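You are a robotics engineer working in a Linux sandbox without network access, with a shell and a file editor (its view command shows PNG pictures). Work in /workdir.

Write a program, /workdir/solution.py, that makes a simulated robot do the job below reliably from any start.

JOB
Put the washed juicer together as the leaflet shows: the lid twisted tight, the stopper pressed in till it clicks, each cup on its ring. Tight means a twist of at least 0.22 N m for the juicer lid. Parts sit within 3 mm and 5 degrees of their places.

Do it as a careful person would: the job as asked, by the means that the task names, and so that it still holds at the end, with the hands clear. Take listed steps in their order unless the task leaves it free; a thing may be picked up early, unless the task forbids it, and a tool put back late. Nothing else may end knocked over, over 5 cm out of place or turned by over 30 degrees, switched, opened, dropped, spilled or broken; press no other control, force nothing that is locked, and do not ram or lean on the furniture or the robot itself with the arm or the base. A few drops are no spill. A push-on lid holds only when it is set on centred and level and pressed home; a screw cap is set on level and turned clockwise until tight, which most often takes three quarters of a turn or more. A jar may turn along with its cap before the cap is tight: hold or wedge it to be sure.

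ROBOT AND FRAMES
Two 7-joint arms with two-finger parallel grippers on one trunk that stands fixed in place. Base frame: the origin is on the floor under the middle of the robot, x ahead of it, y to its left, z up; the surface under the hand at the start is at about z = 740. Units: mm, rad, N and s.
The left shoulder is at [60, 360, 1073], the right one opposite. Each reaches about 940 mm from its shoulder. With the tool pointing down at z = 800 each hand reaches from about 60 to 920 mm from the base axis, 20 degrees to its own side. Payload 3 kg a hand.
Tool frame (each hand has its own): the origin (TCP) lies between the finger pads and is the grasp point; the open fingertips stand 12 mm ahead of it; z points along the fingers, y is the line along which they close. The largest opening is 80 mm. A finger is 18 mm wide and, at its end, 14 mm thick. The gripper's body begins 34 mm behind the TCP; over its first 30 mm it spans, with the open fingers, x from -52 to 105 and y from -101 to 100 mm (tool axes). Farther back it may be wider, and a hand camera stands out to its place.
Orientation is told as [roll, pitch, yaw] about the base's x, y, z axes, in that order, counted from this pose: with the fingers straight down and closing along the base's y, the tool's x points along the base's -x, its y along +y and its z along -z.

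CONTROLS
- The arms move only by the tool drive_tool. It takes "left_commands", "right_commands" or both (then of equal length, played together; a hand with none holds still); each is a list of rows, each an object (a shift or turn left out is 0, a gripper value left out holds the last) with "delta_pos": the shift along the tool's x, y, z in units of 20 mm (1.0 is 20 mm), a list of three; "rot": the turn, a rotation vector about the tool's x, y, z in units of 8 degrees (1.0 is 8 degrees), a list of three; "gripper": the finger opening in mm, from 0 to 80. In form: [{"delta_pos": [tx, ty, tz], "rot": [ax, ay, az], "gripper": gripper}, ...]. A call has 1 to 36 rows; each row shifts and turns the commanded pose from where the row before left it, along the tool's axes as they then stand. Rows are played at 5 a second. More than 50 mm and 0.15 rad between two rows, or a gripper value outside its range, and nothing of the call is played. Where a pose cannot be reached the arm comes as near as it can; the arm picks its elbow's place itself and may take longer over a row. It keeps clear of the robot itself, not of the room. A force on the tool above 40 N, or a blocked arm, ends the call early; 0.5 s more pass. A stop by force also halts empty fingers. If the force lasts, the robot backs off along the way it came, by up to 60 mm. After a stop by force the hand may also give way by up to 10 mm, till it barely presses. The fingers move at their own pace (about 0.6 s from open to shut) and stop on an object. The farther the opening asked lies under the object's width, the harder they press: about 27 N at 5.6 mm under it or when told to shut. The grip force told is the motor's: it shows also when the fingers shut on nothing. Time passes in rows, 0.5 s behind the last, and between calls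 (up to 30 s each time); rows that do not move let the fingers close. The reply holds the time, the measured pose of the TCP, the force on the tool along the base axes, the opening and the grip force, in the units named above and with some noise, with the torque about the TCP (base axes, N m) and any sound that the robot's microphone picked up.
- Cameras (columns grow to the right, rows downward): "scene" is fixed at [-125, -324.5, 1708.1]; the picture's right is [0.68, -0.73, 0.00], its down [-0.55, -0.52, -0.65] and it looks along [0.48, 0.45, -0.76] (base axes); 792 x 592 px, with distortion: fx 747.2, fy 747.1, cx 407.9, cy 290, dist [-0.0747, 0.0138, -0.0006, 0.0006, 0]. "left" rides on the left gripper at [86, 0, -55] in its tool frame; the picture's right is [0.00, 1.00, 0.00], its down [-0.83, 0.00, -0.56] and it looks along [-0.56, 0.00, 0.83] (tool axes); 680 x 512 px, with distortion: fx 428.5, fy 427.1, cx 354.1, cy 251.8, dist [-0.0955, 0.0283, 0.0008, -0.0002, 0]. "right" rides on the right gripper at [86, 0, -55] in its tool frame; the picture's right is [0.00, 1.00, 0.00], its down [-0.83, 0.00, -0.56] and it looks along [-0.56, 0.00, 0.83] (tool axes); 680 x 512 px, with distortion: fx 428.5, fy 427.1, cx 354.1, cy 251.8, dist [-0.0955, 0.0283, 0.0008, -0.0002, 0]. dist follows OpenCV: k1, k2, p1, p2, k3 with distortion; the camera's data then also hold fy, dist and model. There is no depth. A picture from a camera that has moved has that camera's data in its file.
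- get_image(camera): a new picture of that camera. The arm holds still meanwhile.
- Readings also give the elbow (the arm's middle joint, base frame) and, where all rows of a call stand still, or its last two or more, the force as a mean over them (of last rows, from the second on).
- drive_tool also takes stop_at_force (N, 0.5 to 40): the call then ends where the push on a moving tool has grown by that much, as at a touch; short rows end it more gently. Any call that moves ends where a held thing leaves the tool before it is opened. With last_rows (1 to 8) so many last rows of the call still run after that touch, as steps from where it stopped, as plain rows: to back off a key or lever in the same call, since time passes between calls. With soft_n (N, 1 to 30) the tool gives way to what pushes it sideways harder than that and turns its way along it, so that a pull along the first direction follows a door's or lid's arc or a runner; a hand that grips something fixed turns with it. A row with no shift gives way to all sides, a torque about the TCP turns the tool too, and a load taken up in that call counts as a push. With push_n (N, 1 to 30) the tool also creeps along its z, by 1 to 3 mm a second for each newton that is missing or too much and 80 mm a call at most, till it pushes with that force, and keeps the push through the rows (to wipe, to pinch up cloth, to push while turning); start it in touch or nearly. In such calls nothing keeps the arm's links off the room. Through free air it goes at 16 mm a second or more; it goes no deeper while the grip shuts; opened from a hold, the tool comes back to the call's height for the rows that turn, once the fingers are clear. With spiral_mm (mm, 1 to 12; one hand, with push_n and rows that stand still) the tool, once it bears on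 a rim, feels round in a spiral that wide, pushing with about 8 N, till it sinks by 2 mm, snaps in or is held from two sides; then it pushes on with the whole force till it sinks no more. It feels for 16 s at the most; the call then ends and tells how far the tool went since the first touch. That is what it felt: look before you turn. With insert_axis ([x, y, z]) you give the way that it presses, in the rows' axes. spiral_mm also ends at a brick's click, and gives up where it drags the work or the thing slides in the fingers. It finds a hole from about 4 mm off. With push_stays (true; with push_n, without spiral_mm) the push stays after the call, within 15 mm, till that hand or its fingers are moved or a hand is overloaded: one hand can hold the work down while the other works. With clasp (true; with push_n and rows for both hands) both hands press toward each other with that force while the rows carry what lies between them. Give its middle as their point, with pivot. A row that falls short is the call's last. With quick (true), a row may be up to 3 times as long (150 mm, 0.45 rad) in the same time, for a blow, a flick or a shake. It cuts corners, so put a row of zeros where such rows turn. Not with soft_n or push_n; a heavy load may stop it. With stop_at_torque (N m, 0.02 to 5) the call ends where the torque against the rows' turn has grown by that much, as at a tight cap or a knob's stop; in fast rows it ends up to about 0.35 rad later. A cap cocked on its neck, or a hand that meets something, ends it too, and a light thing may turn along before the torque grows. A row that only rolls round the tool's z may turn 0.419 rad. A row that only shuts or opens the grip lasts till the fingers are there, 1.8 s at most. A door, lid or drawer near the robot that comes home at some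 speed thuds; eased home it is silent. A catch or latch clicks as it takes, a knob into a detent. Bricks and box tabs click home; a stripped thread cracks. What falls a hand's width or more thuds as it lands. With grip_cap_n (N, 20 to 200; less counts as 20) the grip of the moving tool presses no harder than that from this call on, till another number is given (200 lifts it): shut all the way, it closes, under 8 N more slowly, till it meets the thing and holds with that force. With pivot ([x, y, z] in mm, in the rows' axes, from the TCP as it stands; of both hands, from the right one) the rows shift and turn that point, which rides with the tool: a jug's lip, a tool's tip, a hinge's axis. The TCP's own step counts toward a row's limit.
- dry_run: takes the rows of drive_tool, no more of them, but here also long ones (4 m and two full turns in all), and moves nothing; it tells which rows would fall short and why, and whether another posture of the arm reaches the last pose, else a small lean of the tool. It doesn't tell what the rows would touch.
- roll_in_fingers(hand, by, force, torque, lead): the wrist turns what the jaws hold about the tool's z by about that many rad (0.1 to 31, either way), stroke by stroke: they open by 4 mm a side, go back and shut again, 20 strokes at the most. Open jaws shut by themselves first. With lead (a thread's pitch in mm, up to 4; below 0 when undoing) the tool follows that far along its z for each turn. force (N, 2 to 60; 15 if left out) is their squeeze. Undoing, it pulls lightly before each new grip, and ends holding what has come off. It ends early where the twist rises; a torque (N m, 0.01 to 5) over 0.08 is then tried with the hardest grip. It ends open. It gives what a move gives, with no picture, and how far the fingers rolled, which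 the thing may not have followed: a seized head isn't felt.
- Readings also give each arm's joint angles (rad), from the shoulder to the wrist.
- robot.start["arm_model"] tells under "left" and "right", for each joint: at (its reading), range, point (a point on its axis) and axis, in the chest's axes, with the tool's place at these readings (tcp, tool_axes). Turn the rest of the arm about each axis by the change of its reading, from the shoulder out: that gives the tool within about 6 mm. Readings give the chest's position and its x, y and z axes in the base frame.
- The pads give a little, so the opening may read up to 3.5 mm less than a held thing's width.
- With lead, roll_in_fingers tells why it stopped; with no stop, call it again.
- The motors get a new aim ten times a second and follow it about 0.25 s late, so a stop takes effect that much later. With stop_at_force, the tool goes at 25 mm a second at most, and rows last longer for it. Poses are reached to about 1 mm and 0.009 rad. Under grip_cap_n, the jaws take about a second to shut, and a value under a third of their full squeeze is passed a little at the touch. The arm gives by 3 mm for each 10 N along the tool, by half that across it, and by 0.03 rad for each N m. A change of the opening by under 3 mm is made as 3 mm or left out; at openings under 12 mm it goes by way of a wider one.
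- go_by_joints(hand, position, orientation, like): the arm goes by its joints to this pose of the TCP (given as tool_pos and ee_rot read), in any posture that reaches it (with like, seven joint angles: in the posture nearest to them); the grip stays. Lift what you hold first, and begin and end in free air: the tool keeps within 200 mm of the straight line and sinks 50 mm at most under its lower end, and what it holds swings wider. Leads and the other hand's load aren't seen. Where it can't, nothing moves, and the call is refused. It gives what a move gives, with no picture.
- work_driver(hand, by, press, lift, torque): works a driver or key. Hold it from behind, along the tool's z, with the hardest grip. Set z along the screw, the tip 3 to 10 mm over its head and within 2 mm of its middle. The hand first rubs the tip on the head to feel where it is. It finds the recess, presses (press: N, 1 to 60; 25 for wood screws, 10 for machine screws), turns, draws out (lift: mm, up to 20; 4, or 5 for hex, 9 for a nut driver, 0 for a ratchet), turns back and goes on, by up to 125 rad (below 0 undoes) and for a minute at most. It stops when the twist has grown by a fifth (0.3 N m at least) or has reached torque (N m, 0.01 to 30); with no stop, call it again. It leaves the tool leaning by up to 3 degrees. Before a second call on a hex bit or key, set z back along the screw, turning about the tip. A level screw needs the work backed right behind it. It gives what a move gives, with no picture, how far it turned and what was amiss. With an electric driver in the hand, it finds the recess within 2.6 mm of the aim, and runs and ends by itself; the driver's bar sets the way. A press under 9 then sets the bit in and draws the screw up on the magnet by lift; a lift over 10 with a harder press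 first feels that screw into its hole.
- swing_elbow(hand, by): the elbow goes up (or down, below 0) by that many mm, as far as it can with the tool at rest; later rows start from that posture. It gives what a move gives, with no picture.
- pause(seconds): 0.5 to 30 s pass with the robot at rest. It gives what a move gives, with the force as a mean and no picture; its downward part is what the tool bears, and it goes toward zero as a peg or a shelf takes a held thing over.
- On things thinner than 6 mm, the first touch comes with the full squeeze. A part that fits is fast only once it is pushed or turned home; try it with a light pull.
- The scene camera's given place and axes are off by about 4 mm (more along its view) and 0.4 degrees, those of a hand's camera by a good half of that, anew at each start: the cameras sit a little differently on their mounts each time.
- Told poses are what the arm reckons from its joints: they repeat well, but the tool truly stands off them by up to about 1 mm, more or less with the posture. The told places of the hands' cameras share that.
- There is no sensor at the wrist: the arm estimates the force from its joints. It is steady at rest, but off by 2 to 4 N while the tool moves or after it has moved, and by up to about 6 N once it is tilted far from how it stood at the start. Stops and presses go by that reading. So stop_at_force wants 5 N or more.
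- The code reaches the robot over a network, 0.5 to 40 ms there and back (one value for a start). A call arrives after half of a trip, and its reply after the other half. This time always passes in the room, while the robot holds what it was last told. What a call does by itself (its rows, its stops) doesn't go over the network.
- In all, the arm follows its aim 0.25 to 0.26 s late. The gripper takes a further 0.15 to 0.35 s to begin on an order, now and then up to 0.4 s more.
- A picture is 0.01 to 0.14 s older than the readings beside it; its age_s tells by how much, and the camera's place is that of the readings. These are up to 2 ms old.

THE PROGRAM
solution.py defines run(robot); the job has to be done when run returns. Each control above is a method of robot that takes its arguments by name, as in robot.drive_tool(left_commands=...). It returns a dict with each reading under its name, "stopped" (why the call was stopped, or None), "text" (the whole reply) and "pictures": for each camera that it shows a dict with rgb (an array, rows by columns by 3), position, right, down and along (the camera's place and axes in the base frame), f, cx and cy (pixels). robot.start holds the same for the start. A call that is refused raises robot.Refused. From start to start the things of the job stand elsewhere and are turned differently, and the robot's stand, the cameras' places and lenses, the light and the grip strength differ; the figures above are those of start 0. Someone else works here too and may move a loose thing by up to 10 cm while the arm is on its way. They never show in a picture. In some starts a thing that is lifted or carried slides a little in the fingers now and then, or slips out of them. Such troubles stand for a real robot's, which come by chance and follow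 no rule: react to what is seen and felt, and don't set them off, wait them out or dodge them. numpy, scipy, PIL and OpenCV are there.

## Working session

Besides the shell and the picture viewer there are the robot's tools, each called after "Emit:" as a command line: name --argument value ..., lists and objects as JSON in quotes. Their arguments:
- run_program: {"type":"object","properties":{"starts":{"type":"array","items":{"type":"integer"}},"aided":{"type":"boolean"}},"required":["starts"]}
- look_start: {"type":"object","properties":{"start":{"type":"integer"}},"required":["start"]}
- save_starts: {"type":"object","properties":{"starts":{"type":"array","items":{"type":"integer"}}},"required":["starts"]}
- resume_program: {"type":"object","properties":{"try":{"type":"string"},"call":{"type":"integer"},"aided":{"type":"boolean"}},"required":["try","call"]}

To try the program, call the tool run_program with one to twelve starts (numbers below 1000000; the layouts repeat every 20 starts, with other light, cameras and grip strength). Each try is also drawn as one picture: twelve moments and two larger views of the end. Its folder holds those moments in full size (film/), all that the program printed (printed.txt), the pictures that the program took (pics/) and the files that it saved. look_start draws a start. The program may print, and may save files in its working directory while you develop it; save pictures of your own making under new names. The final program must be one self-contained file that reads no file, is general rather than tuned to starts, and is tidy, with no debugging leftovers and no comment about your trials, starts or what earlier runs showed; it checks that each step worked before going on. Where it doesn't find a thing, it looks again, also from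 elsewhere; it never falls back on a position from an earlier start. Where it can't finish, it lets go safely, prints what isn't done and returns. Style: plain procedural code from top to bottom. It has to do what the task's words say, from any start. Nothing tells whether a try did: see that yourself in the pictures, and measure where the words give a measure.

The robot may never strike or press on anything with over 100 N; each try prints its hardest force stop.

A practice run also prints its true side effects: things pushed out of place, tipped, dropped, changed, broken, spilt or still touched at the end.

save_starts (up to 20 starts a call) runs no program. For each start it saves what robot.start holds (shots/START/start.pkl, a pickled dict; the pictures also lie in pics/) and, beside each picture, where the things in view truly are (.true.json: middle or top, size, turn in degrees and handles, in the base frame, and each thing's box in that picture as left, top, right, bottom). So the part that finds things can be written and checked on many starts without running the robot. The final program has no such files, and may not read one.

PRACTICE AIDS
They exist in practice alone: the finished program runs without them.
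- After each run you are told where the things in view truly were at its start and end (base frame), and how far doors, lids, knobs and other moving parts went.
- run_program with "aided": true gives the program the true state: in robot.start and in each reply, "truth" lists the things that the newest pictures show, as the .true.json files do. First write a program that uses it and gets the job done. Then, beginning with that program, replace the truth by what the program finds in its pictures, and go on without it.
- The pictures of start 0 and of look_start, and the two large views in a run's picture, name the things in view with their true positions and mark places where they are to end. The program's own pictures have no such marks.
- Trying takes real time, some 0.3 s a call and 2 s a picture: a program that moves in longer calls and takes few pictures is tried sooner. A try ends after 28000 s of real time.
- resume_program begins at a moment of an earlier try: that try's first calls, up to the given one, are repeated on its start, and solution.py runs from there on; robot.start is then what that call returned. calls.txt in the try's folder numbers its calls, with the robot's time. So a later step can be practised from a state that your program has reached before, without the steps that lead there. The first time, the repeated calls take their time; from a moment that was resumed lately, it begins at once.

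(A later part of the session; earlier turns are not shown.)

```bash
cd /workdir && wc -l src/*.py && cat src/a_*.py src/b_*.py
```

```text
   82 src/a_head.py
  170 src/b_shapes.py
  204 src/c_vision.py
  189 src/d_search.py
  283 src/e_arms.py
  255 src/f_plan.py
  167 src/g_look.py
  398 src/h_job.py
 1748 total
"""Puts the slow juicer together in the order of its leaflet.

Lengths are in mm and angles in rad. The place of a thing is a 4 x 4 matrix with its origin in the
middle of the thing's foot. The pose of a hand is [x, y, z, roll, pitch, yaw], as the robot reads it.
"""
import cv2
import numpy as np
from scipy.ndimage import map_coordinates
from scipy.spatial.transform import Rotation

TABLE = 740.0
HANDS = ('left', 'right')
UP = np.array([0.0, 0.0, 1.0])
DEG = np.pi / 180
FALLEN = 30 * DEG
TOOL_DOWN = np.diag([-1.0, 1.0, -1.0])

where = {}      # name: place in the base frame, for each thing that is not in a hand
held = {}       # hand: (name, place in the tool frame)
mount = {}      # camera: correction of its place
state = {}      # the robot, its last readings, the work area and the parts on the motor so far
rng = np.random.default_rng(0)


class Trouble(Exception):
    """A step did not work out."""


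# ---------------------------------------------------------------- geometry

def unit(v):
    return v / np.maximum(np.linalg.norm(v, axis=-1, keepdims=True), 1e-9)


def heading(angle):
    return np.array([np.cos(angle), np.sin(angle), 0.0])


def wrap(angle, period=2 * np.pi):
    return (angle + period / 2) % period - period / 2


def frame(position, rotation=np.eye(3)):
    place = np.eye(4)
    place[:3, :3], place[:3, 3] = rotation, position
    return place


def upright(position, yaw=0.0):
    return frame(position, Rotation.from_rotvec(yaw * UP).as_matrix())


def yaw_of(place):
    return np.arctan2(place[1, 0], place[0, 0])


def tilt_of(place):
    return np.arccos(np.clip(place[2, 2], -1, 1))


def carry(place, points):
    return points @ place[:3, :3].T + place[:3, 3]


def local(place, points):
    return (points - place[:3, 3]) @ place[:3, :3]


def shifted(twist, pivot):
    """The motion that turns by twist[3:] about the pivot and shifts by twist[:3]."""
    turn = Rotation.from_rotvec(twist[3:]).as_matrix()
    return frame(pivot - turn @ pivot + twist[:3], turn)


def tool_axes(poses):
    return Rotation.from_euler('xyz', np.asarray(poses)[..., 3:]).as_matrix() @ TOOL_DOWN


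def tool_frame(pose):
    return frame(pose[:3], tool_axes(pose))


# ---------------------------------------------------------------- shapes of the things

def tube(z0, z1, r0, r1=None, wall=99.0, x=0.0, clear=False):
    """An upright round solid with the radius r0 at the height z0 and r1 at z1."""
    return dict(z=(z0, z1), low=(r0,), high=(r1 or r0,), wall=wall, x=x, clear=clear)


def block(z0, z1, low, high=None):
    """A solid between two rectangles, each given as (x0, x1, y0, y1)."""
    return dict(z=(z0, z1), low=low, high=high or low, clear=False)


def ring(r, z, x=0.0, y=0.0, arc=(0, 360)):
    """Points along a level circle, each with its tangent."""
    count = int(max(r, 12) * (arc[1] - arc[0]) * DEG / 3)
    a = (arc[0] + (np.arange(count) + 0.5) * (arc[1] - arc[0]) / count) * DEG
    return np.stack([x + r * np.cos(a), y + r * np.sin(a), z + 0 * a, -np.sin(a), np.cos(a), 0 * a], 1)


def line(a, b, step=2.5):
    """Points along a straight edge, each with its tangent."""
    a, b = np.array(a, float), np.array(b, float)
    length = np.linalg.norm(b - a)
    along = np.linspace(1.5, length - 1.5, max(3, int(length / step)))[:, None]
    return np.hstack([a + along * unit(b - a), 0 * along + unit(b - a)])


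def outline(z, x0, x1, y0, y1, step=2.5):
    corners = [(x0, y0, z), (x1, y0, z), (x1, y1, z), (x0, y1, z)]
    return np.vstack([line(corners[i - 1], corners[i], step) for i in range(4)])


def posts(z0, z1, x0, x1, y0, y1):
    return np.vstack([line((x, y, z0), (x, y, z1)) for x in (x0, x1) for y in (y0, y1)])


def shape(solids, marks, paint, edges=(), flanks=(), period=None, rests=()):
    """Marks are the level edges that show from above. Flanks are cones, (r0, z0, r1, z1, x), whose
    outline depends on the viewpoint. The period is the turn after which the thing looks the same.
    Rests are its tilts, in degrees about its x and y, when it has fallen over."""
    skin = []
    for solid in solids:
        z0, z1 = solid['z']
        for t in np.linspace(0, 1, int((z1 - z0) / 9) + 2):
            size = (1 - t) * np.array(solid['low']) + t * np.array(solid['high'])
            z = z0 + t * (z1 - z0)
            skin.append(ring(size[0], z, solid['x'])[::2] if len(size) == 1 else outline(z, *size, step=7))
    skin = np.vstack(skin)[:, :3]
    middle = (skin.min(0) + skin.max(0)) / 2
    return dict(solids=solids, marks=np.vstack(marks), edges=np.vstack([*marks, *edges]), flanks=flanks, rests=rests,
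                paint=[(colour, np.vstack(points)[:, :3]) for colour, *points in paint], period=period,
                skin=skin, middle=middle, reach=np.linalg.norm(skin - middle, axis=1).max(),
                radius=np.hypot(skin[:, 0], skin[:, 1]).max(), height=skin[:, 2].max())


def cup(clear, paint, edges):
    return shape([tube(0, 76, 26.8, 29.7, 2.5, clear=clear), tube(0, 4, 26.8, clear=clear)],
                 [ring(30, 75.6), ring(27.15, 75.7)], paint, [ring(27.1, 0.4), *edges], [(27.1, 0, 29.9, 76, 0)],
                 rests=[(0, 88), (0, 180)])


SHAPES = {
    'motor': shape(
        [block(0, 6, (-140, 140, -65, 65)), tube(6, 95, 60, 57), tube(95, 102, 55.8, wall=4.3), tube(95, 126, 7, 5)],
        [ring(r, 6, x) for r in (31.3, 33.6) for x in (-100, 100)]
        + [ring(r, 102, arc=(-70, 250)) for r in (51.6, 55.8)],
        [('red', ring(25, 95), ring(40, 95)),
         ('light', *[line((x - 18, y, 6), (x + 18, y, 6)) for x in (-100, 100) for y in (-45, -41)])],
        [line((-105, y, 6), (105, y, 6), 6) for y in (-65, 65)] + [line((x, -30, 6), (x, 30, 6)) for x in (-140, 140)],
        period=2 * np.pi),
    'leaflet': shape(
        [block(0, 265, (-210, 210, -96, 96), (-210, 210, 52, 56))],
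        [line((-210, -96, 1), (210, -96, 1), 5)],
        [('red', [(x, -80.6, 28) for x in (-162, -42, 106, 136)], [(x, -37.6, 105) for x in (-162, -82, 0, 162)]),
         ('dark', [(x, -80.6, 28) for x in (56, 66, 86, 156)]), ('light', [(x, -80.6, 28) for x in (-110, -95, 10, 30)])],
        [line((x, -96, 1), (x, 52, 265), 5) for x in (-210, 210)], period=2 * np.pi),
    'block': shape(
        [block(0, 18, (-20, 20, -20, 20))], [outline(18, -20, 20, -20, 20), ring(6.5, 18)],
        [('tan', ring(14, 18))], [outline(0, -20, 20, -20, 20), posts(0, 18, -20, 20, -20, 20)], period=np.pi / 2),
    'hopper': shape(
        [tube(0, 16, 28.7, wall=3), tube(16, 36.5, 28.7, 44.5, 5), tube(36.5, 45, 44.5, wall=3.3)],
        [ring(44.8, 45.2), ring(41.1, 45.1)], [('red', ring(43, 45), ring(33, 29))],
        [ring(44.8, 36.4), ring(41.1, 36.5), ring(20.9, 15.7), ring(29, 1)],
        [(29, 0, 29, 16, 0), (44.7, 36.5, 44.7, 45, 0)], rests=[(0, 67), (0, 180)]),
    'bowl': shape(
        [tube(0, 50, 49.5, wall=2.5, clear=True), tube(0, 4, 49.5, wall=37), tube(0, 29.7, 11.5, x=-88.5),
         block(10, 24, (-82, -49, -8, 8)), block(0, 16, (-11, 11, -56, -49)), block(8, 12, (49, 92, -16, 16)),
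         block(12, 30, (48, 93, -16.5, -14.5)), block(12, 30, (48, 93, 14.5, 16.5))],
        [ring(49.5, 50), ring(47, 50), ring(49.5, 4), ring(12.8, 4), ring(11.4, 29.7, -88.5), ring(6.1, 29.7, -88.5),
         outline(16, -11, 11, -56, -49), *[line((50, y, 30), (93, y, 30)) for y in (-16.8, 16.8)]],
        [('orange', outline(16, -9, 9, -55, -51)), ('dark', ring(30, 4), ring(8, 29.7, -88.5))],
        [line((-79, y, 24), (-52, y, 24)) for y in (-8, 8)] + [line((50, y, 30), (93, y, 30)) for y in (-14.4, 14.4)]
        + [line((93, y, 10), (93, y, 30)) for y in (-16.7, 16.7)] + [line((93, -16, 9.7), (93, 16, 9.7), 1)],
        [(10.8, 0, 11.5, 29.7, -88.5), (49.5, 0, 49.5, 50, 0)], period=2 * np.pi, rests=[(-90, 0), (0, 180)]),
    'seal': shape(
        [tube(0, 4, 12, wall=3.5), tube(4, 12, 17.7, wall=9.2)], [ring(18.1, 11.3), ring(8.5, 11.8)], [('white', ring(13, 12))],
        [ring(18.1, 3.6), ring(9, 0)], [(18.1, 4, 18.1, 12, 0)], rests=[(0, 90), (0, 180)]),
    'gate': shape(
        [block(0, 2.2, (-3.5, 3.5, -13.3, 13.3), (-5, 5, -13.3, 13.3)), block(2.2, 32, (-5, 5, -13.3, 13.3))],
        [outline(31.8, -4.95, 4.95, -13.1, 13.1, 1.5)], [('yellow', outline(32, -2, 2, -10.5, 10.5))],
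        [outline(0.1, -3.55, 3.55, -13.1, 13.1, 1.5), posts(2, 31, -4.95, 4.95, -13.1, 13.1),
         *[line((x, -13.1, 2.2), (x, 13.1, 2.2), 1) for x in (-4.95, 4.95)]],
        period=np.pi, rests=[(0, 90), (90, 0)]),
    'stopper': shape(
        [tube(0, 11.5, 5.8), tube(11.5, 21.5, 11), tube(21.5, 24, 11, 9)], [ring(11.1, 21.6)], [('orange', ring(7, 24))],
        [ring(9.4, 23.4), ring(11, 11.5), ring(5.7, 0)], [(11, 11.5, 11, 21.5, 0), (5.9, 0, 5.9, 11.5, 0)],
        rests=[(0, 66), (0, 90), (0, 180)]),
    'auger': shape(
        [tube(0, 30, 19.5, 27), tube(30, 48, 28), tube(48, 58, 27, 20), tube(58, 74, 11)],
        [ring(11, 72.6)], [('brown', ring(6, 74), ring(17, 58))],
        [ring(11, 57.5), ring(20, -0.5)], [(11, 58, 11, 74, 0)], rests=[(0, 80), (0, 120)]),
    'cage': shape(
        [tube(0, 6, 45.5, wall=4.3), tube(6, 44, 45.5, wall=4.3, clear=True), tube(44, 55, 45.5, wall=4.3)],
        [ring(r, z) for r in (45.5, 41.2) for z in (55, 6)], [('light', ring(43.5, 55))],
        [ring(45.5, 44), ring(41.2, 44), ring(45.5, 0.5)], rests=[(0, 90), (0, 180)]),
    'strainer': shape(
        [tube(0, 8, 24.5, wall=6.2), tube(8, 51.5, 24.5, 37.5, 2), tube(51.5, 63.5, 39.5, wall=3.3)],
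        [ring(39.5, 63.5), ring(36.2, 63.5)], [('dark', ring(37.8, 63.5))],
        [ring(39.5, 51.5), ring(36, 52.3), ring(18.4, 7), ring(25, 1.5)],
        [(24.5, 8, 37.5, 51, 0), (39.5, 51.5, 39.5, 63.5, 0)], rests=[(0, 74), (0, 180)]),
    'lid': shape(
        [tube(0, 14, 53.7, wall=3.3), tube(14, 36, 49.7, wall=2.5, clear=True),
         tube(36, 50, 49.7, 24.6, 5, clear=True), tube(50, 95, 24.6, wall=4, clear=True)],
        [ring(24.6, 95), ring(20.8, 95), ring(53.7, 14), ring(49.7, 36.3), ring(20.8, 50)], [('plain', ring(35, 44))],
        [ring(53.7, 0), ring(47.2, 14), ring(24.7, 50.8)], [(24.6, 50, 24.6, 95, 0)], rests=[(0, 113)]),
    'pulp cup': cup(False, [('dark', ring(28, 76), ring(10, 60))], []),
    'pusher': shape(
        [tube(0, 43, 19), tube(43, 50, 19, 25), tube(50, 53, 25), tube(53, 86, 14), tube(86, 88, 14, 11)],
        [ring(13.9, 85), ring(25, 52.5)], [('dark', ring(7, 88), ring(20, 53))],
        [ring(19, -1), ring(13.9, 52.8)], [(13.9, 53, 13.9, 85, 0), (19.4, 0, 19.4, 43, 0)],
        rests=[(0, 84), (0, 108)]),
    'juice cup': cup(True, [('plain', ring(28, 76))], [ring(24.1, 3.8)]),
    'finger': shape(
        [block(-12, 12, (-9, 9, 0, 16), (-9, 9, 0, 14)), block(-36, -12, (-11, 11, 2, 30), (-10, 10, 0, 18))],
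        [outline(12, -9, 9, 0, 14)], []),
    'pads': shape(
        [block(-5.9, 9.2, (-9, 9, 40, 49)), block(-5.9, 9.2, (-9, 9, -49, -40))],
        [line((x0, side * y0, z0), (x1, side * y1, z1), 0.5) for side in (1, -1) for x0, y0, z0, x1, y1, z1 in (
            (9, 49, -6, 9, 49, 9), (9, 39, 9.2, 9, 50, 9.2), (9, 48.7, -5.9, -9, 48.7, -5.9), (-9, 40, -5.6, -9, 49, -5.6))],
        [('dark', *[line((9, y, -5), (9, y, 8)) for y in (-45, 45)])], period=np.pi),
}


def laid_down(name, rotation):
    """The place of a thing that is turned so, with its middle over the origin and its lowest point on it."""
    model = SHAPES[name]
    return frame(-np.append((rotation @ model['middle'])[:2], (model['skin'] @ rotation[2]).min()), rotation)


def gap(name, points, opaque=False):
    """Signed distance from points, given in the thing's own frame, to its solids."""
    x, y, z = points[..., 0], points[..., 1], points[..., 2]
    nearest = np.full(x.shape, np.inf)
    for solid in SHAPES[name]['solids']:
        if opaque and solid['clear']:
            continue
        z0, z1 = solid['z']
        t = np.clip((z - z0) / (z1 - z0), 0, 1)
        size = [a + t * (b - a) for a, b in zip(solid['low'], solid['high'])]
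        if len(size) == 1:
            beyond = np.hypot(x - solid['x'], y) - size[0]
            apart = [np.maximum(beyond, -beyond - solid['wall'])]
        else:
            apart = [np.maximum(size[0] - x, x - size[1]), np.maximum(size[2] - y, y - size[3])]
        apart.append(np.maximum(z0 - z, z - z1))
        outside = np.sqrt(sum(np.maximum(d, 0) ** 2 for d in apart))
        nearest = np.minimum(nearest, outside + np.minimum(np.maximum.reduce(apart), 0))
    return nearest
```

```bash
cd /workdir && cat src/c_*.py src/d_*.py
```

```text
# ---------------------------------------------------------------- pictures

LENS = frame([86, 0, -55], np.array([[0, 1, 0], [-0.8273, 0, -0.5618], [-0.5618, 0, 0.8273]]).T)
SECTORS = 8
COLOURS = ('red', 'orange', 'yellow', 'brown', 'tan', 'white', 'light', 'dark', 'plain')


def colour_maps(rgb):
    """A map with one bit for each of COLOURS, from a picture in which the lit table has the value 1."""
    hue, sat, value = cv2.split(cv2.cvtColor(rgb, cv2.COLOR_RGB2HSV))
    hue, shade = (hue + 60) % 360 - 60, min(np.median(value[:350]), 1)
    maps = dict(red=(abs(hue) < 11) & (sat > 0.3), orange=(abs(hue - 25) < 10) & (sat > 0.62),
                yellow=(abs(hue - 50) < 12) & (sat > 0.5), brown=(abs(hue - 19) < 8) & (sat > 0.28) & (value < 1.3),
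                tan=(abs(hue - 31) < 7) & (abs(sat - 0.45) < 0.18), white=(sat < 0.28) & (value > 1.1 * shade),
                light=(sat < 0.25) & (value > 0.9 * shade), dark=(sat < 0.35) & (value < 0.78),
                plain=(sat < 0.2) & (value > 0.55 * shade) & (value < 1.25))
    return sum(maps[colour].astype(np.uint16) << bit for bit, colour in enumerate(COLOURS))


def find_edges(rgb):
    """Edge points to a fraction of a pixel and, for each sector of direction, a map of the nearest one."""
    dx, dy = cv2.Sobel(rgb, cv2.CV_32F, 1, 0), cv2.Sobel(rgb, cv2.CV_32F, 0, 1)
    xx, yy, xy = (dx * dx).mean(2), (dy * dy).mean(2), (dx * dy).mean(2)
    angle = 0.5 * np.arctan2(2 * xy, xx - yy)
    size = np.sqrt((xx + yy + np.hypot(xx - yy, 2 * xy)) / 2)
    noise = max(np.median(size), 2.0)
    slopes = [(8 * size * f(angle)).astype(np.int16) for f in (np.cos, np.sin)]
    rows, cols = np.nonzero(cv2.Canny(*slopes, 8 * 1.7 * noise, 8 * 3.3 * noise, L2gradient=True))
    points, angle = np.stack([cols, rows], 1).astype(np.float32), angle[rows, cols]
    normal = np.stack([np.cos(angle), np.sin(angle)], 1)
    a, b, c = [map_coordinates(size, (points + k * normal).T[::-1], order=1, mode='nearest') for k in (-1, 0, 1)]
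    points += normal * np.clip(0.5 * (a - c) / np.minimum(a - 2 * b + c, -1e-3), -0.7, 0.7)[:, None]
    nearest = np.zeros((SECTORS, *size.shape), np.uint16)
    for sector in range(SECTORS):
        chosen = np.nonzero(abs(wrap(angle - sector * np.pi / SECTORS, np.pi)) < 20 * DEG)[0]
        if len(chosen):
            others = np.ones(size.shape, np.uint8)
            others[rows[chosen], cols[chosen]] = 0
            labels = cv2.distanceTransformWithLabels(others, cv2.DIST_L2, 5, labelType=cv2.DIST_LABEL_PIXEL)[1]
            nearest[sector] = chosen[labels - 1]
    return np.vstack([points, [[-99, -99]]]).astype(np.float32), nearest


def make_view(picture, hand, tool, opening):
    lens = np.array([[picture['f'], 0, picture['cx']], [0, picture['fy'], picture['cy']], [0, 0, 1]])
    maps = cv2.initUndistortRectifyMap(lens, np.array(picture['dist']), None, lens, picture['rgb'].shape[1::-1], cv2.CV_32F)
    rgb = cv2.GaussianBlur(cv2.remap(picture['rgb'].astype(np.float32), *maps, cv2.INTER_CUBIC, None, cv2.BORDER_REPLICATE), (0, 0), 0.8)
    points, nearest = find_edges(rgb)
    greys = state.setdefault('greys', {}).setdefault(hand, [])
    greys.append(np.median(rgb[:350], (0, 1)))
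    fingers = [('finger', tool @ upright([0, side * opening / 2, 0], (1 - side) * np.pi / 2)) for side in (1, -1)]
    return dict(hand=hand, tool=tool, lens=lens, size=np.array(rgb.shape[1::-1]), points=points, nearest=nearest,
                colours=colour_maps(np.maximum(rgb, 0) / np.median(greys[:8], 0)), fingers=fingers)


def camera_of(view):
    return view['tool'] @ LENS @ mount.get(view['hand'], np.eye(4))


def project(view, points):
    """The pixels of points in the base frame, and their depths."""
    seen = local(camera_of(view), points) @ view['lens'].T
    return seen[..., :2] / np.maximum(seen[..., 2:], 1e-3), seen[..., 2]


def in_picture(view, pixels):
    return ((pixels > 3) & (pixels < view['size'] - 4)).all(-1)


def cell(view, pixels):
    """Row and column of the pixels."""
    index = np.clip(pixels + 0.5, 0, view['size'] - 1).astype(np.intp)
    return index[..., 1], index[..., 0]


def sector_of(normals):
    return np.round(np.arctan2(normals[..., 1], normals[..., 0]) * SECTORS / np.pi).astype(np.intp) % SECTORS


def normals_of(view, points, tangents):
    along = unit(project(view, points + 0.1 * tangents)[0] - project(view, points)[0])
    return along[..., ::-1] * [-1, 1]


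def in_sight(view, points, scene):
    """Which points lie in the picture with nothing of the scene, a list of (name, place), before them."""
    eye = camera_of(view)[:3, 3]
    free = in_picture(view, project(view, points)[0])
    rays, length = unit(eye - points), np.linalg.norm(eye - points, axis=1)
    for name, place in scene + view['fingers']:
        middle, reach = carry(place, SHAPES[name]['middle']), SHAPES[name]['reach']
        closest = ((middle - points) * rays).sum(1)
        chord = np.sqrt(np.maximum(reach ** 2 - ((middle - points) ** 2).sum(1) + closest ** 2, 0))
        first, last = np.maximum(closest - chord, 1.5), np.minimum(closest + chord, length)
        hit = np.nonzero(free & (last > first))[0]
        if len(hit):
            steps = first[hit, None] + (last - first)[hit, None] * np.linspace(0, 1, 64) ** 1.3
            path = local(place, points[hit, None] + steps[..., None] * rays[hit, None])
            free[hit] = gap(name, path.astype(np.float32), True).min(1) > (1.0 if name == 'finger' else -0.3)
    return free


def edges_from(eye, name, place):
    """The edges of a thing as seen from the eye: points and tangents in the base frame."""
    eye, model = local(place, eye), SHAPES[name]
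    edges = [model['edges']]
    cones = [(*s['low'], s['z'][0], *s['high'], s['z'][1], s['x']) for s in model['solids'] if 'x' in s]
    for r0, z0, r1, z1, x in cones if tilt_of(place) > FALLEN else model['flanks']:
        cosine = (r0 + (r1 - r0) / (z1 - z0) * (eye[2] - z0)) / max(np.hypot(eye[0] - x, eye[1]), 1e-6)
        for side in (1, -1) if abs(cosine) < 0.9 else ():
            out = heading(np.arctan2(eye[1], eye[0] - x) + side * np.arccos(cosine))
            edges.append(line(r0 * out + [x, 0, z0], r1 * out + [x, 0, z1]))
    edges = np.vstack(edges)
    return carry(place, edges[:, :3]), edges[:, 3:] @ place[:3, :3].T


def paint_of(name, place):
    """The colours of a thing, each with its points in the base frame."""
    paint, skin = SHAPES[name]['paint'], SHAPES[name]['skin']
    if tilt_of(place) > FALLEN and len(paint) == 1:
        paint = [(paint[0][0], 0.93 * skin[::len(skin) // 150 + 1] + 0.07 * SHAPES[name]['middle'])]
    return [(COLOURS.index(colour), carry(place, spots)) for colour, spots in paint]


def pixel_rates(view, points, pivot):
    """How the pixels of points change with each of the six parts of a twist about the pivot."""
    moves = [0.1 * axis + 0 * points for axis in np.eye(3)] + [np.cross(1e-3 * axis, points - pivot) for axis in np.eye(3)]
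    rates = np.stack([project(view, points + move)[0] - project(view, points)[0] for move in moves], -1)
    return rates / np.repeat([0.1, 1e-3], 3)


def expected(view, group, others, pivot):
    """What the view should show of a group of things: its edges and its coloured points."""
    eye = camera_of(view)[:3, 3]
    points, tangents = map(np.vstack, zip(*[edges_from(eye, *thing) for thing in group]))
    paint = [entry for thing in group for entry in paint_of(*thing)]
    colours = np.concatenate([np.full(len(spots), colour) for colour, spots in paint])
    spots = np.vstack([spots for _, spots in paint])
    free = in_sight(view, np.vstack([points, spots]), group + others)
    edge_free, spot_free = free[:len(points)], free[len(points):]
    points, spots = points[edge_free], spots[spot_free]
    pixels, depth = project(view, points)
    normals = normals_of(view, points, tangents[edge_free])
    return dict(view=view, pixels=pixels, normals=normals, sectors=sector_of(normals), rates=pixel_rates(view, points, pivot),
                slack=np.hypot(0.8, 0.25 * view['lens'][0, 0] / depth), colours=colours[spot_free],
                spots=project(view, spots)[0], spot_rates=pixel_rates(view, spots, pivot))


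def misses(model, twists):
    """For each twist: the way from each expected edge point to the nearest edge, across it and in all."""
    view = model['view']
    pixels = model['pixels'] + np.tensordot(twists, model['rates'], (1, 2))
    way = view['points'][view['nearest'][(model['sectors'], *cell(view, pixels))]] - pixels
    across = (way * model['normals']).sum(-1)
    return across, np.maximum(abs(across), np.linalg.norm(way, axis=-1) - 1.0)


def colours_met(model, twists):
    """For each twist: how many of the expected coloured points show their colour."""
    view, pixels = model['view'], model['spots'] + np.tensordot(twists, model['spot_rates'], (1, 2))
    return (view['colours'][cell(view, pixels)] >> model['colours'] & 1).sum(1)


def freedom(shift, turn, axes=np.eye(3)):
    """Twists, as columns, that are one standard deviation of a place along and about the given axes."""
    spread = np.kron(np.eye(2), axes) * np.concatenate([shift, np.array(turn) * DEG])
    return spread[:, spread.any(0)]


def fit(views, group, others, spread, pivot=None, starts=120):
    """Moves a group of things as one body, within the spread, till its edges lie on those of the views.
    Gives the motion, the shares of its edges and colours that the views bear out, and the edges' count."""
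    pivot = group[0][1][:3, 3] if pivot is None else pivot
    motion, best, size = np.eye(4), np.zeros(spread.shape[1]), spread.shape[1]
    for scatter, widths in ((1.2, (4, 3, 2, 1.5, 1, 1)), (0.25, (2, 1.5, 1, 1, 1))):
        moved = [(name, motion @ place) for name, place in group]
        models = [expected(view, moved, others, carry(motion, pivot)) for view in views]
        models = [model for model in models if len(model['pixels']) > 5]
        count = sum(len(model['pixels']) for model in models)
        if not models:
            return dict(motion=motion, edges=0.0, colour=0.0, count=0, models=[])
        weight = min(0.5, 8 / count ** 0.5)
        tries = scatter * rng.standard_normal((starts if scatter > 1 else starts // 4, size))
        tries[0] = 0
        for width in widths:
            normal, pull = np.eye(size), -(best + tries)
            for model in models:
                rates = np.einsum('ni,nij->nj', model['normals'], model['rates']) @ spread
                across, apart = misses(model, tries @ spread.T)
                slack = width * model['slack']
                trust = weight * np.exp(-0.5 * (apart / slack) ** 2) / model['slack'] ** 2
                normal = normal + (trust @ (rates[:, :, None] * rates[:, None]).reshape(len(rates), -1)).reshape(-1, size, size)
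                pull = pull + (trust * across) @ rates
            tries = tries + np.linalg.solve(normal, pull[..., None])[..., 0]
        twists = tries @ spread.T
        edges = sum(np.exp(-0.5 * (misses(m, twists)[1] / m['slack']) ** 2).sum(1) for m in models)
        colour = sum(colours_met(m, twists) for m in models)
        k = np.argmax(weight * (edges + 0.3 * colour) - 0.5 * ((best + tries) ** 2).sum(1))
        best, motion = best + tries[k], shifted(twists[k], carry(motion, pivot)) @ motion
    spots = sum(len(model['spots']) for model in models)
    return dict(motion=motion, edges=edges[k] / count, colour=(colour[k] + 0.5) / (spots + 1), count=count,
                models=models, twist=twists[k])


# ---------------------------------------------------------------- finding things

GRID = 2.0


def scene(*without):
    """All known things but the named ones, as a list of (name, place)."""
    return [(name, place) for name, place in where.items() if name not in without]


def on_table(name, shift=3.0, turn=3.0):
    return freedom([shift, shift, 0.5], [0, 0, turn if SHAPES[name]['period'] else 0])


def open_pixels(view, blockers):
    """A map of the pixels that are not covered by the fingers or the given things."""
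    covered = np.zeros(view['size'][::-1], np.uint8)
    for name, place in blockers + view['fingers']:
        skin = SHAPES[name]['skin']
        pixels, depth = project(view, carry(place, skin[skin[:, 2] > 8] if name == 'motor' else skin))
        if (depth > 20).any():
            cv2.fillConvexPoly(covered, cv2.convexHull(pixels[depth > 20].astype(np.int32)), 1)
    return covered == 0


def layer(views, masks, xs, ys, z, slack):
    """How well the views together show an edge of each direction, and each colour, over a level plane:
    from 0 to 255."""
    grid = np.stack([*np.meshgrid(xs, ys, indexing='ij'), np.full((len(xs), len(ys)), z)], -1).reshape(-1, 3)
    total, count = np.zeros((SECTORS + len(COLOURS), len(grid)), np.float32), np.full(len(grid), 0.3, np.float32)
    for view, mask in zip(views, masks):
        pixels, depth = project(view, grid)
        seen = np.nonzero(in_picture(view, pixels) & mask[cell(view, pixels)])[0]
        pixels, reach = pixels[seen].astype(np.float32), slack * view['lens'][0, 0] / depth[seen]
        index = cell(view, pixels)
        steps = [project(view, grid[seen] + axis)[0] - pixels for axis in np.eye(3)[:2]]
        for sector in range(SECTORS):
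            along = steps[0] * np.cos(sector * np.pi / SECTORS) + steps[1] * np.sin(sector * np.pi / SECTORS)
            way = view['points'][view['nearest'][(sector_of(along[:, ::-1] * [-1, 1]), *index)]] - pixels
            total[sector, seen] += np.exp(-0.5 * np.minimum((way ** 2).sum(1) / reach ** 2, 50))
        total[SECTORS:, seen] += view['colours'][index] >> np.arange(len(COLOURS))[:, None] & 1
        count[seen] += 1
    return np.round(255 * total / count).astype(np.uint8).reshape(-1, len(xs), len(ys))


def guesses(views, name, low, high, blockers, slack=1.5, number=5):
    """The likeliest places of a thing that stands on the table between the corners low and high."""
    model, margin = SHAPES[name], int(SHAPES[name]['radius'] / GRID) + 16
    xs, ys = [np.arange(low[i] - margin * GRID, high[i] + margin * GRID, GRID) for i in (0, 1)]
    masks = [open_pixels(view, blockers) for view in views]
    marks = model['marks'][::len(model['marks']) // 90 + 1]
    paint = [(SECTORS + COLOURS.index(colour), spots[::len(spots) // 15 + 1]) for colour, spots in model['paint']]
    heights = {round(z) for points in [marks] + [spots for _, spots in paint] for z in points[:, 2]}
    strips = np.array_split(xs, len(xs) // 80 + 1)
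    layers = {z: np.hstack([layer(views, masks, strip, ys, TABLE + z, slack) for strip in strips]) for z in heights}

    def mean(kinds, points):
        cells = np.round(points[:, :2] / GRID).astype(int) + margin
        total = np.zeros((len(xs) - 2 * margin, len(ys) - 2 * margin), np.uint16)
        for kind, (i, j), z in zip(kinds, cells, points[:, 2]):
            total += layers[round(z)][kind, i:i + len(total), j:j + total.shape[1]]
        return total / (255 * len(points))

    yaws = np.arange(0, model['period'] or 1e-3, min(2.5 * slack / model['radius'], 0.2))
    score, best_yaw = 0.0, 0.0
    for yaw in yaws:
        turn = upright([0, 0, 0], yaw)
        kinds = sector_of(carry(turn, marks[:, 3:]))
        value = mean(kinds, carry(turn, marks[:, :3]))
        for kind, spots in paint:
            value = value * (0.25 + mean([kind] * len(spots), carry(turn, spots)))
        score, best_yaw = np.maximum(score, value), np.where(value > score, yaw, best_yaw)
    grid = np.stack(np.meshgrid(xs[margin:-margin], ys[margin:-margin], [TABLE], indexing='ij'), -1)[:, :, 0]
    for other, place in scene(name):
        if place[2, 3] < TABLE + 3:
            score[gap(other, local(place, grid + 3 * UP)) < 3] = 0
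            score[np.linalg.norm(grid - place[:3, 3], axis=-1) < 25] = 0
    found = []
    for _ in range(number):
        k = np.unravel_index(score.argmax(), score.shape)
        found.append(upright(grid[k], best_yaw[k]))
        score[np.linalg.norm(grid - grid[k], axis=-1) < 8] = 0
    return found


def merit(result):
    return result['edges'] * (0.3 + 0.7 * result['colour']) * result['count'] / (result['count'] + 10)


def search(views, name, low, high, slack=1.5):
    """The best place for a thing on the table, and how well the views bear it out."""
    blockers = [thing for thing in scene(name) if thing[0] in ('motor', 'leaflet')]
    best = (0.0, None)
    for place in guesses(views, name, low, high, blockers, slack):
        near = [view for view in views if in_picture(view, project(view, carry(place, SHAPES[name]['skin']))[0]).any()]
        result = fit(near, [(name, place)], scene(name), on_table(name, 2 * slack, 2.0), starts=40)
        if merit(result) > best[0]:
            best = (merit(result), result['motion'] @ place)
    return best


def leeway(name, place, shift, turn):
    """How far the place of a thing that stands or lies somewhere may be off."""
    return on_table(name, shift, turn) if tilt_of(place) < 2 * DEG else freedom([shift, shift, 1.0], [2, 2, turn])


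def odd_spots(views, name, low, high, number=4):
    """Points on the table at which the views show edges and the colour of a thing, and no known thing stands."""
    model = SHAPES[name]
    xs, ys = [np.arange(low[i], high[i], 4.0) for i in (0, 1)]
    shown = layer(views, [open_pixels(view, scene(name)) for view in views], xs, ys, TABLE + 0.7 * model['radius'], 3.0) / 255
    edges, colour = [cv2.GaussianBlur(part, (0, 0), model['reach'] / 8)
                     for part in (shown[:SECTORS].mean(0), shown[SECTORS + COLOURS.index(model['paint'][-1][0])])]
    score, grid = edges * (0.1 + colour), np.stack(np.meshgrid(xs, ys, [TABLE], indexing='ij'), -1)[:, :, 0]
    spots = []
    while len(spots) < number and score.max() > 0:
        spots.append(grid[np.unravel_index(score.argmax(), score.shape)])
        score[np.linalg.norm(grid - spots[-1], axis=-1) < 0.7 * model['reach']] = 0
    return spots


def search_fallen(views, name, spots):
    """The best place for a thing that has fallen near one of the spots, on to the table or on to the
    plate of the motor, and how well the views bear it out."""
    model, found = SHAPES[name], [(0.0, None)]
    for spot in spots:
        on_plate = gap('motor', local(where['motor'], spot + 3 * UP)) < 0
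        spot = spot + 6 * UP * on_plate
        near = [view for view in views if in_picture(view, project(view, spot + 10 * UP)[0])][:5]
        for rest in model['rests'] + [(0, 0)] * int(on_plate):
            lying = laid_down(name, Rotation.from_rotvec(np.array([*rest, 0]) * DEG).as_matrix())
            turns = model['period'] or rest[1] % 180
            spread, trials = freedom([model['reach'] / 4] * 2 + [1.0], [0, 0, 8 * bool(turns)]), []
            for yaw in np.arange(0, 360 if turns else 1, 20) * DEG:
                place = upright(spot, yaw) @ lying
                result = fit(near, [(name, place)], scene(name), spread, spot, starts=48)
                trials.append((merit(result), result['motion'] @ place))
            for _, place in sorted(trials, key=lambda trial: -trial[0])[:2]:
                result = fit(near, [(name, place)], scene(name), leeway(name, place, 3, 4), carry(place, model['middle']))
                found.append((merit(result), result['motion'] @ place))
    return max(found, key=lambda entry: entry[0])


def sighting(view, name, place):
    """How far a view shows a thing off its place, as x, y, z and yaw; the weight of that; and how it
    changes with a twist of the camera. None if the thing does not show well."""
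    spread = freedom([2.5, 2.5, 2.5 if name == 'pads' else 1.5], [0, 0, bool(SHAPES[name]['period'])])
    result = fit([dict(view, fingers=[]) if name == 'pads' else view], [(name, place)], scene(name), spread, starts=40)
    if result['edges'] < 0.4 or result['count'] < 0.3 * len(SHAPES[name]['marks']):
        return None
    model, camera, parts = result['models'][0], camera_of(view), [0, 1, 2, 5]
    apart = misses(model, result['twist'][None])[1][0]
    rates = np.einsum('ni,nij->nj', model['normals'], model['rates'])[:, parts]
    known = (rates.T * np.exp(-0.5 * (apart / model['slack']) ** 2) / model['slack'] ** 2) @ rates * 0.3
    spread = np.linalg.inv(known + np.diag([1e-3, 1e-3, 1e-3, 1.0])) + np.diag([0.3, 0.3, 0.5, 0.003]) ** 2
    effect = -np.kron(np.eye(2), camera[:3, :3])
    effect[:3, 3:] = -np.cross(camera[:3, :3].T, place[:3, 3] - camera[:3, 3]).T
    seen = np.append((result['motion'] @ place - place)[:3, 3], yaw_of(result['motion']))
    return seen, np.linalg.inv(spread), effect[parts]


def calibrate(views, names):
    """Adjusts the mounts of the cameras and the places of the things till all views agree, and show
    the pads of the open fingers where they are."""
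    size = 12 + 3 * len(names)
    normal = np.diag(np.concatenate([np.tile([2.0] * 3 + [0.005] * 3, 2), np.tile([5, 5, 0.1], len(names))]) ** -2.0)
    so_far = [mount.setdefault(hand, np.eye(4)) for hand in HANDS]
    pull = np.zeros(size)
    pull[:12] = -np.diag(normal)[:12] * np.ravel([[m[:3, 3], Rotation.from_matrix(m[:3, :3]).as_rotvec()] for m in so_far])
    rows = []
    for view in views:
        for n, name in enumerate([*names, 'pads']):
            found = sighting(view, name, where.get(name, view['tool']))
            if found:
                effect = np.zeros((4, size + 3))
                effect[:, 6 * HANDS.index(view['hand']) + np.arange(6)] = found[2]
                effect[[0, 1, 3], 12 + 3 * n + np.arange(3)] = 1
                rows.append((effect[:, :size], found[1], found[0]))
    step = np.zeros(size)
    for tolerance in (1e4, 30, 10, 10):
        trust = [1 / (1 + (seen - a @ step) @ w @ (seen - a @ step) / tolerance) for a, w, seen in rows]
        step = np.linalg.solve(normal + sum(t * a.T @ w @ a for t, (a, w, _) in zip(trust, rows)),
                               pull + sum(t * a.T @ w @ seen for t, (a, w, seen) in zip(trust, rows)))
    for hand, twist in zip(HANDS, step[:12].reshape(2, 6)):
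        mount[hand] = mount[hand] @ shifted(twist, np.zeros(3))
    for name, (x, y, yaw) in zip(names, step[12:].reshape(-1, 3)):
        where[name] = upright([*where[name][:2, 3] + [x, y], TABLE], yaw_of(where[name]) + yaw)
```

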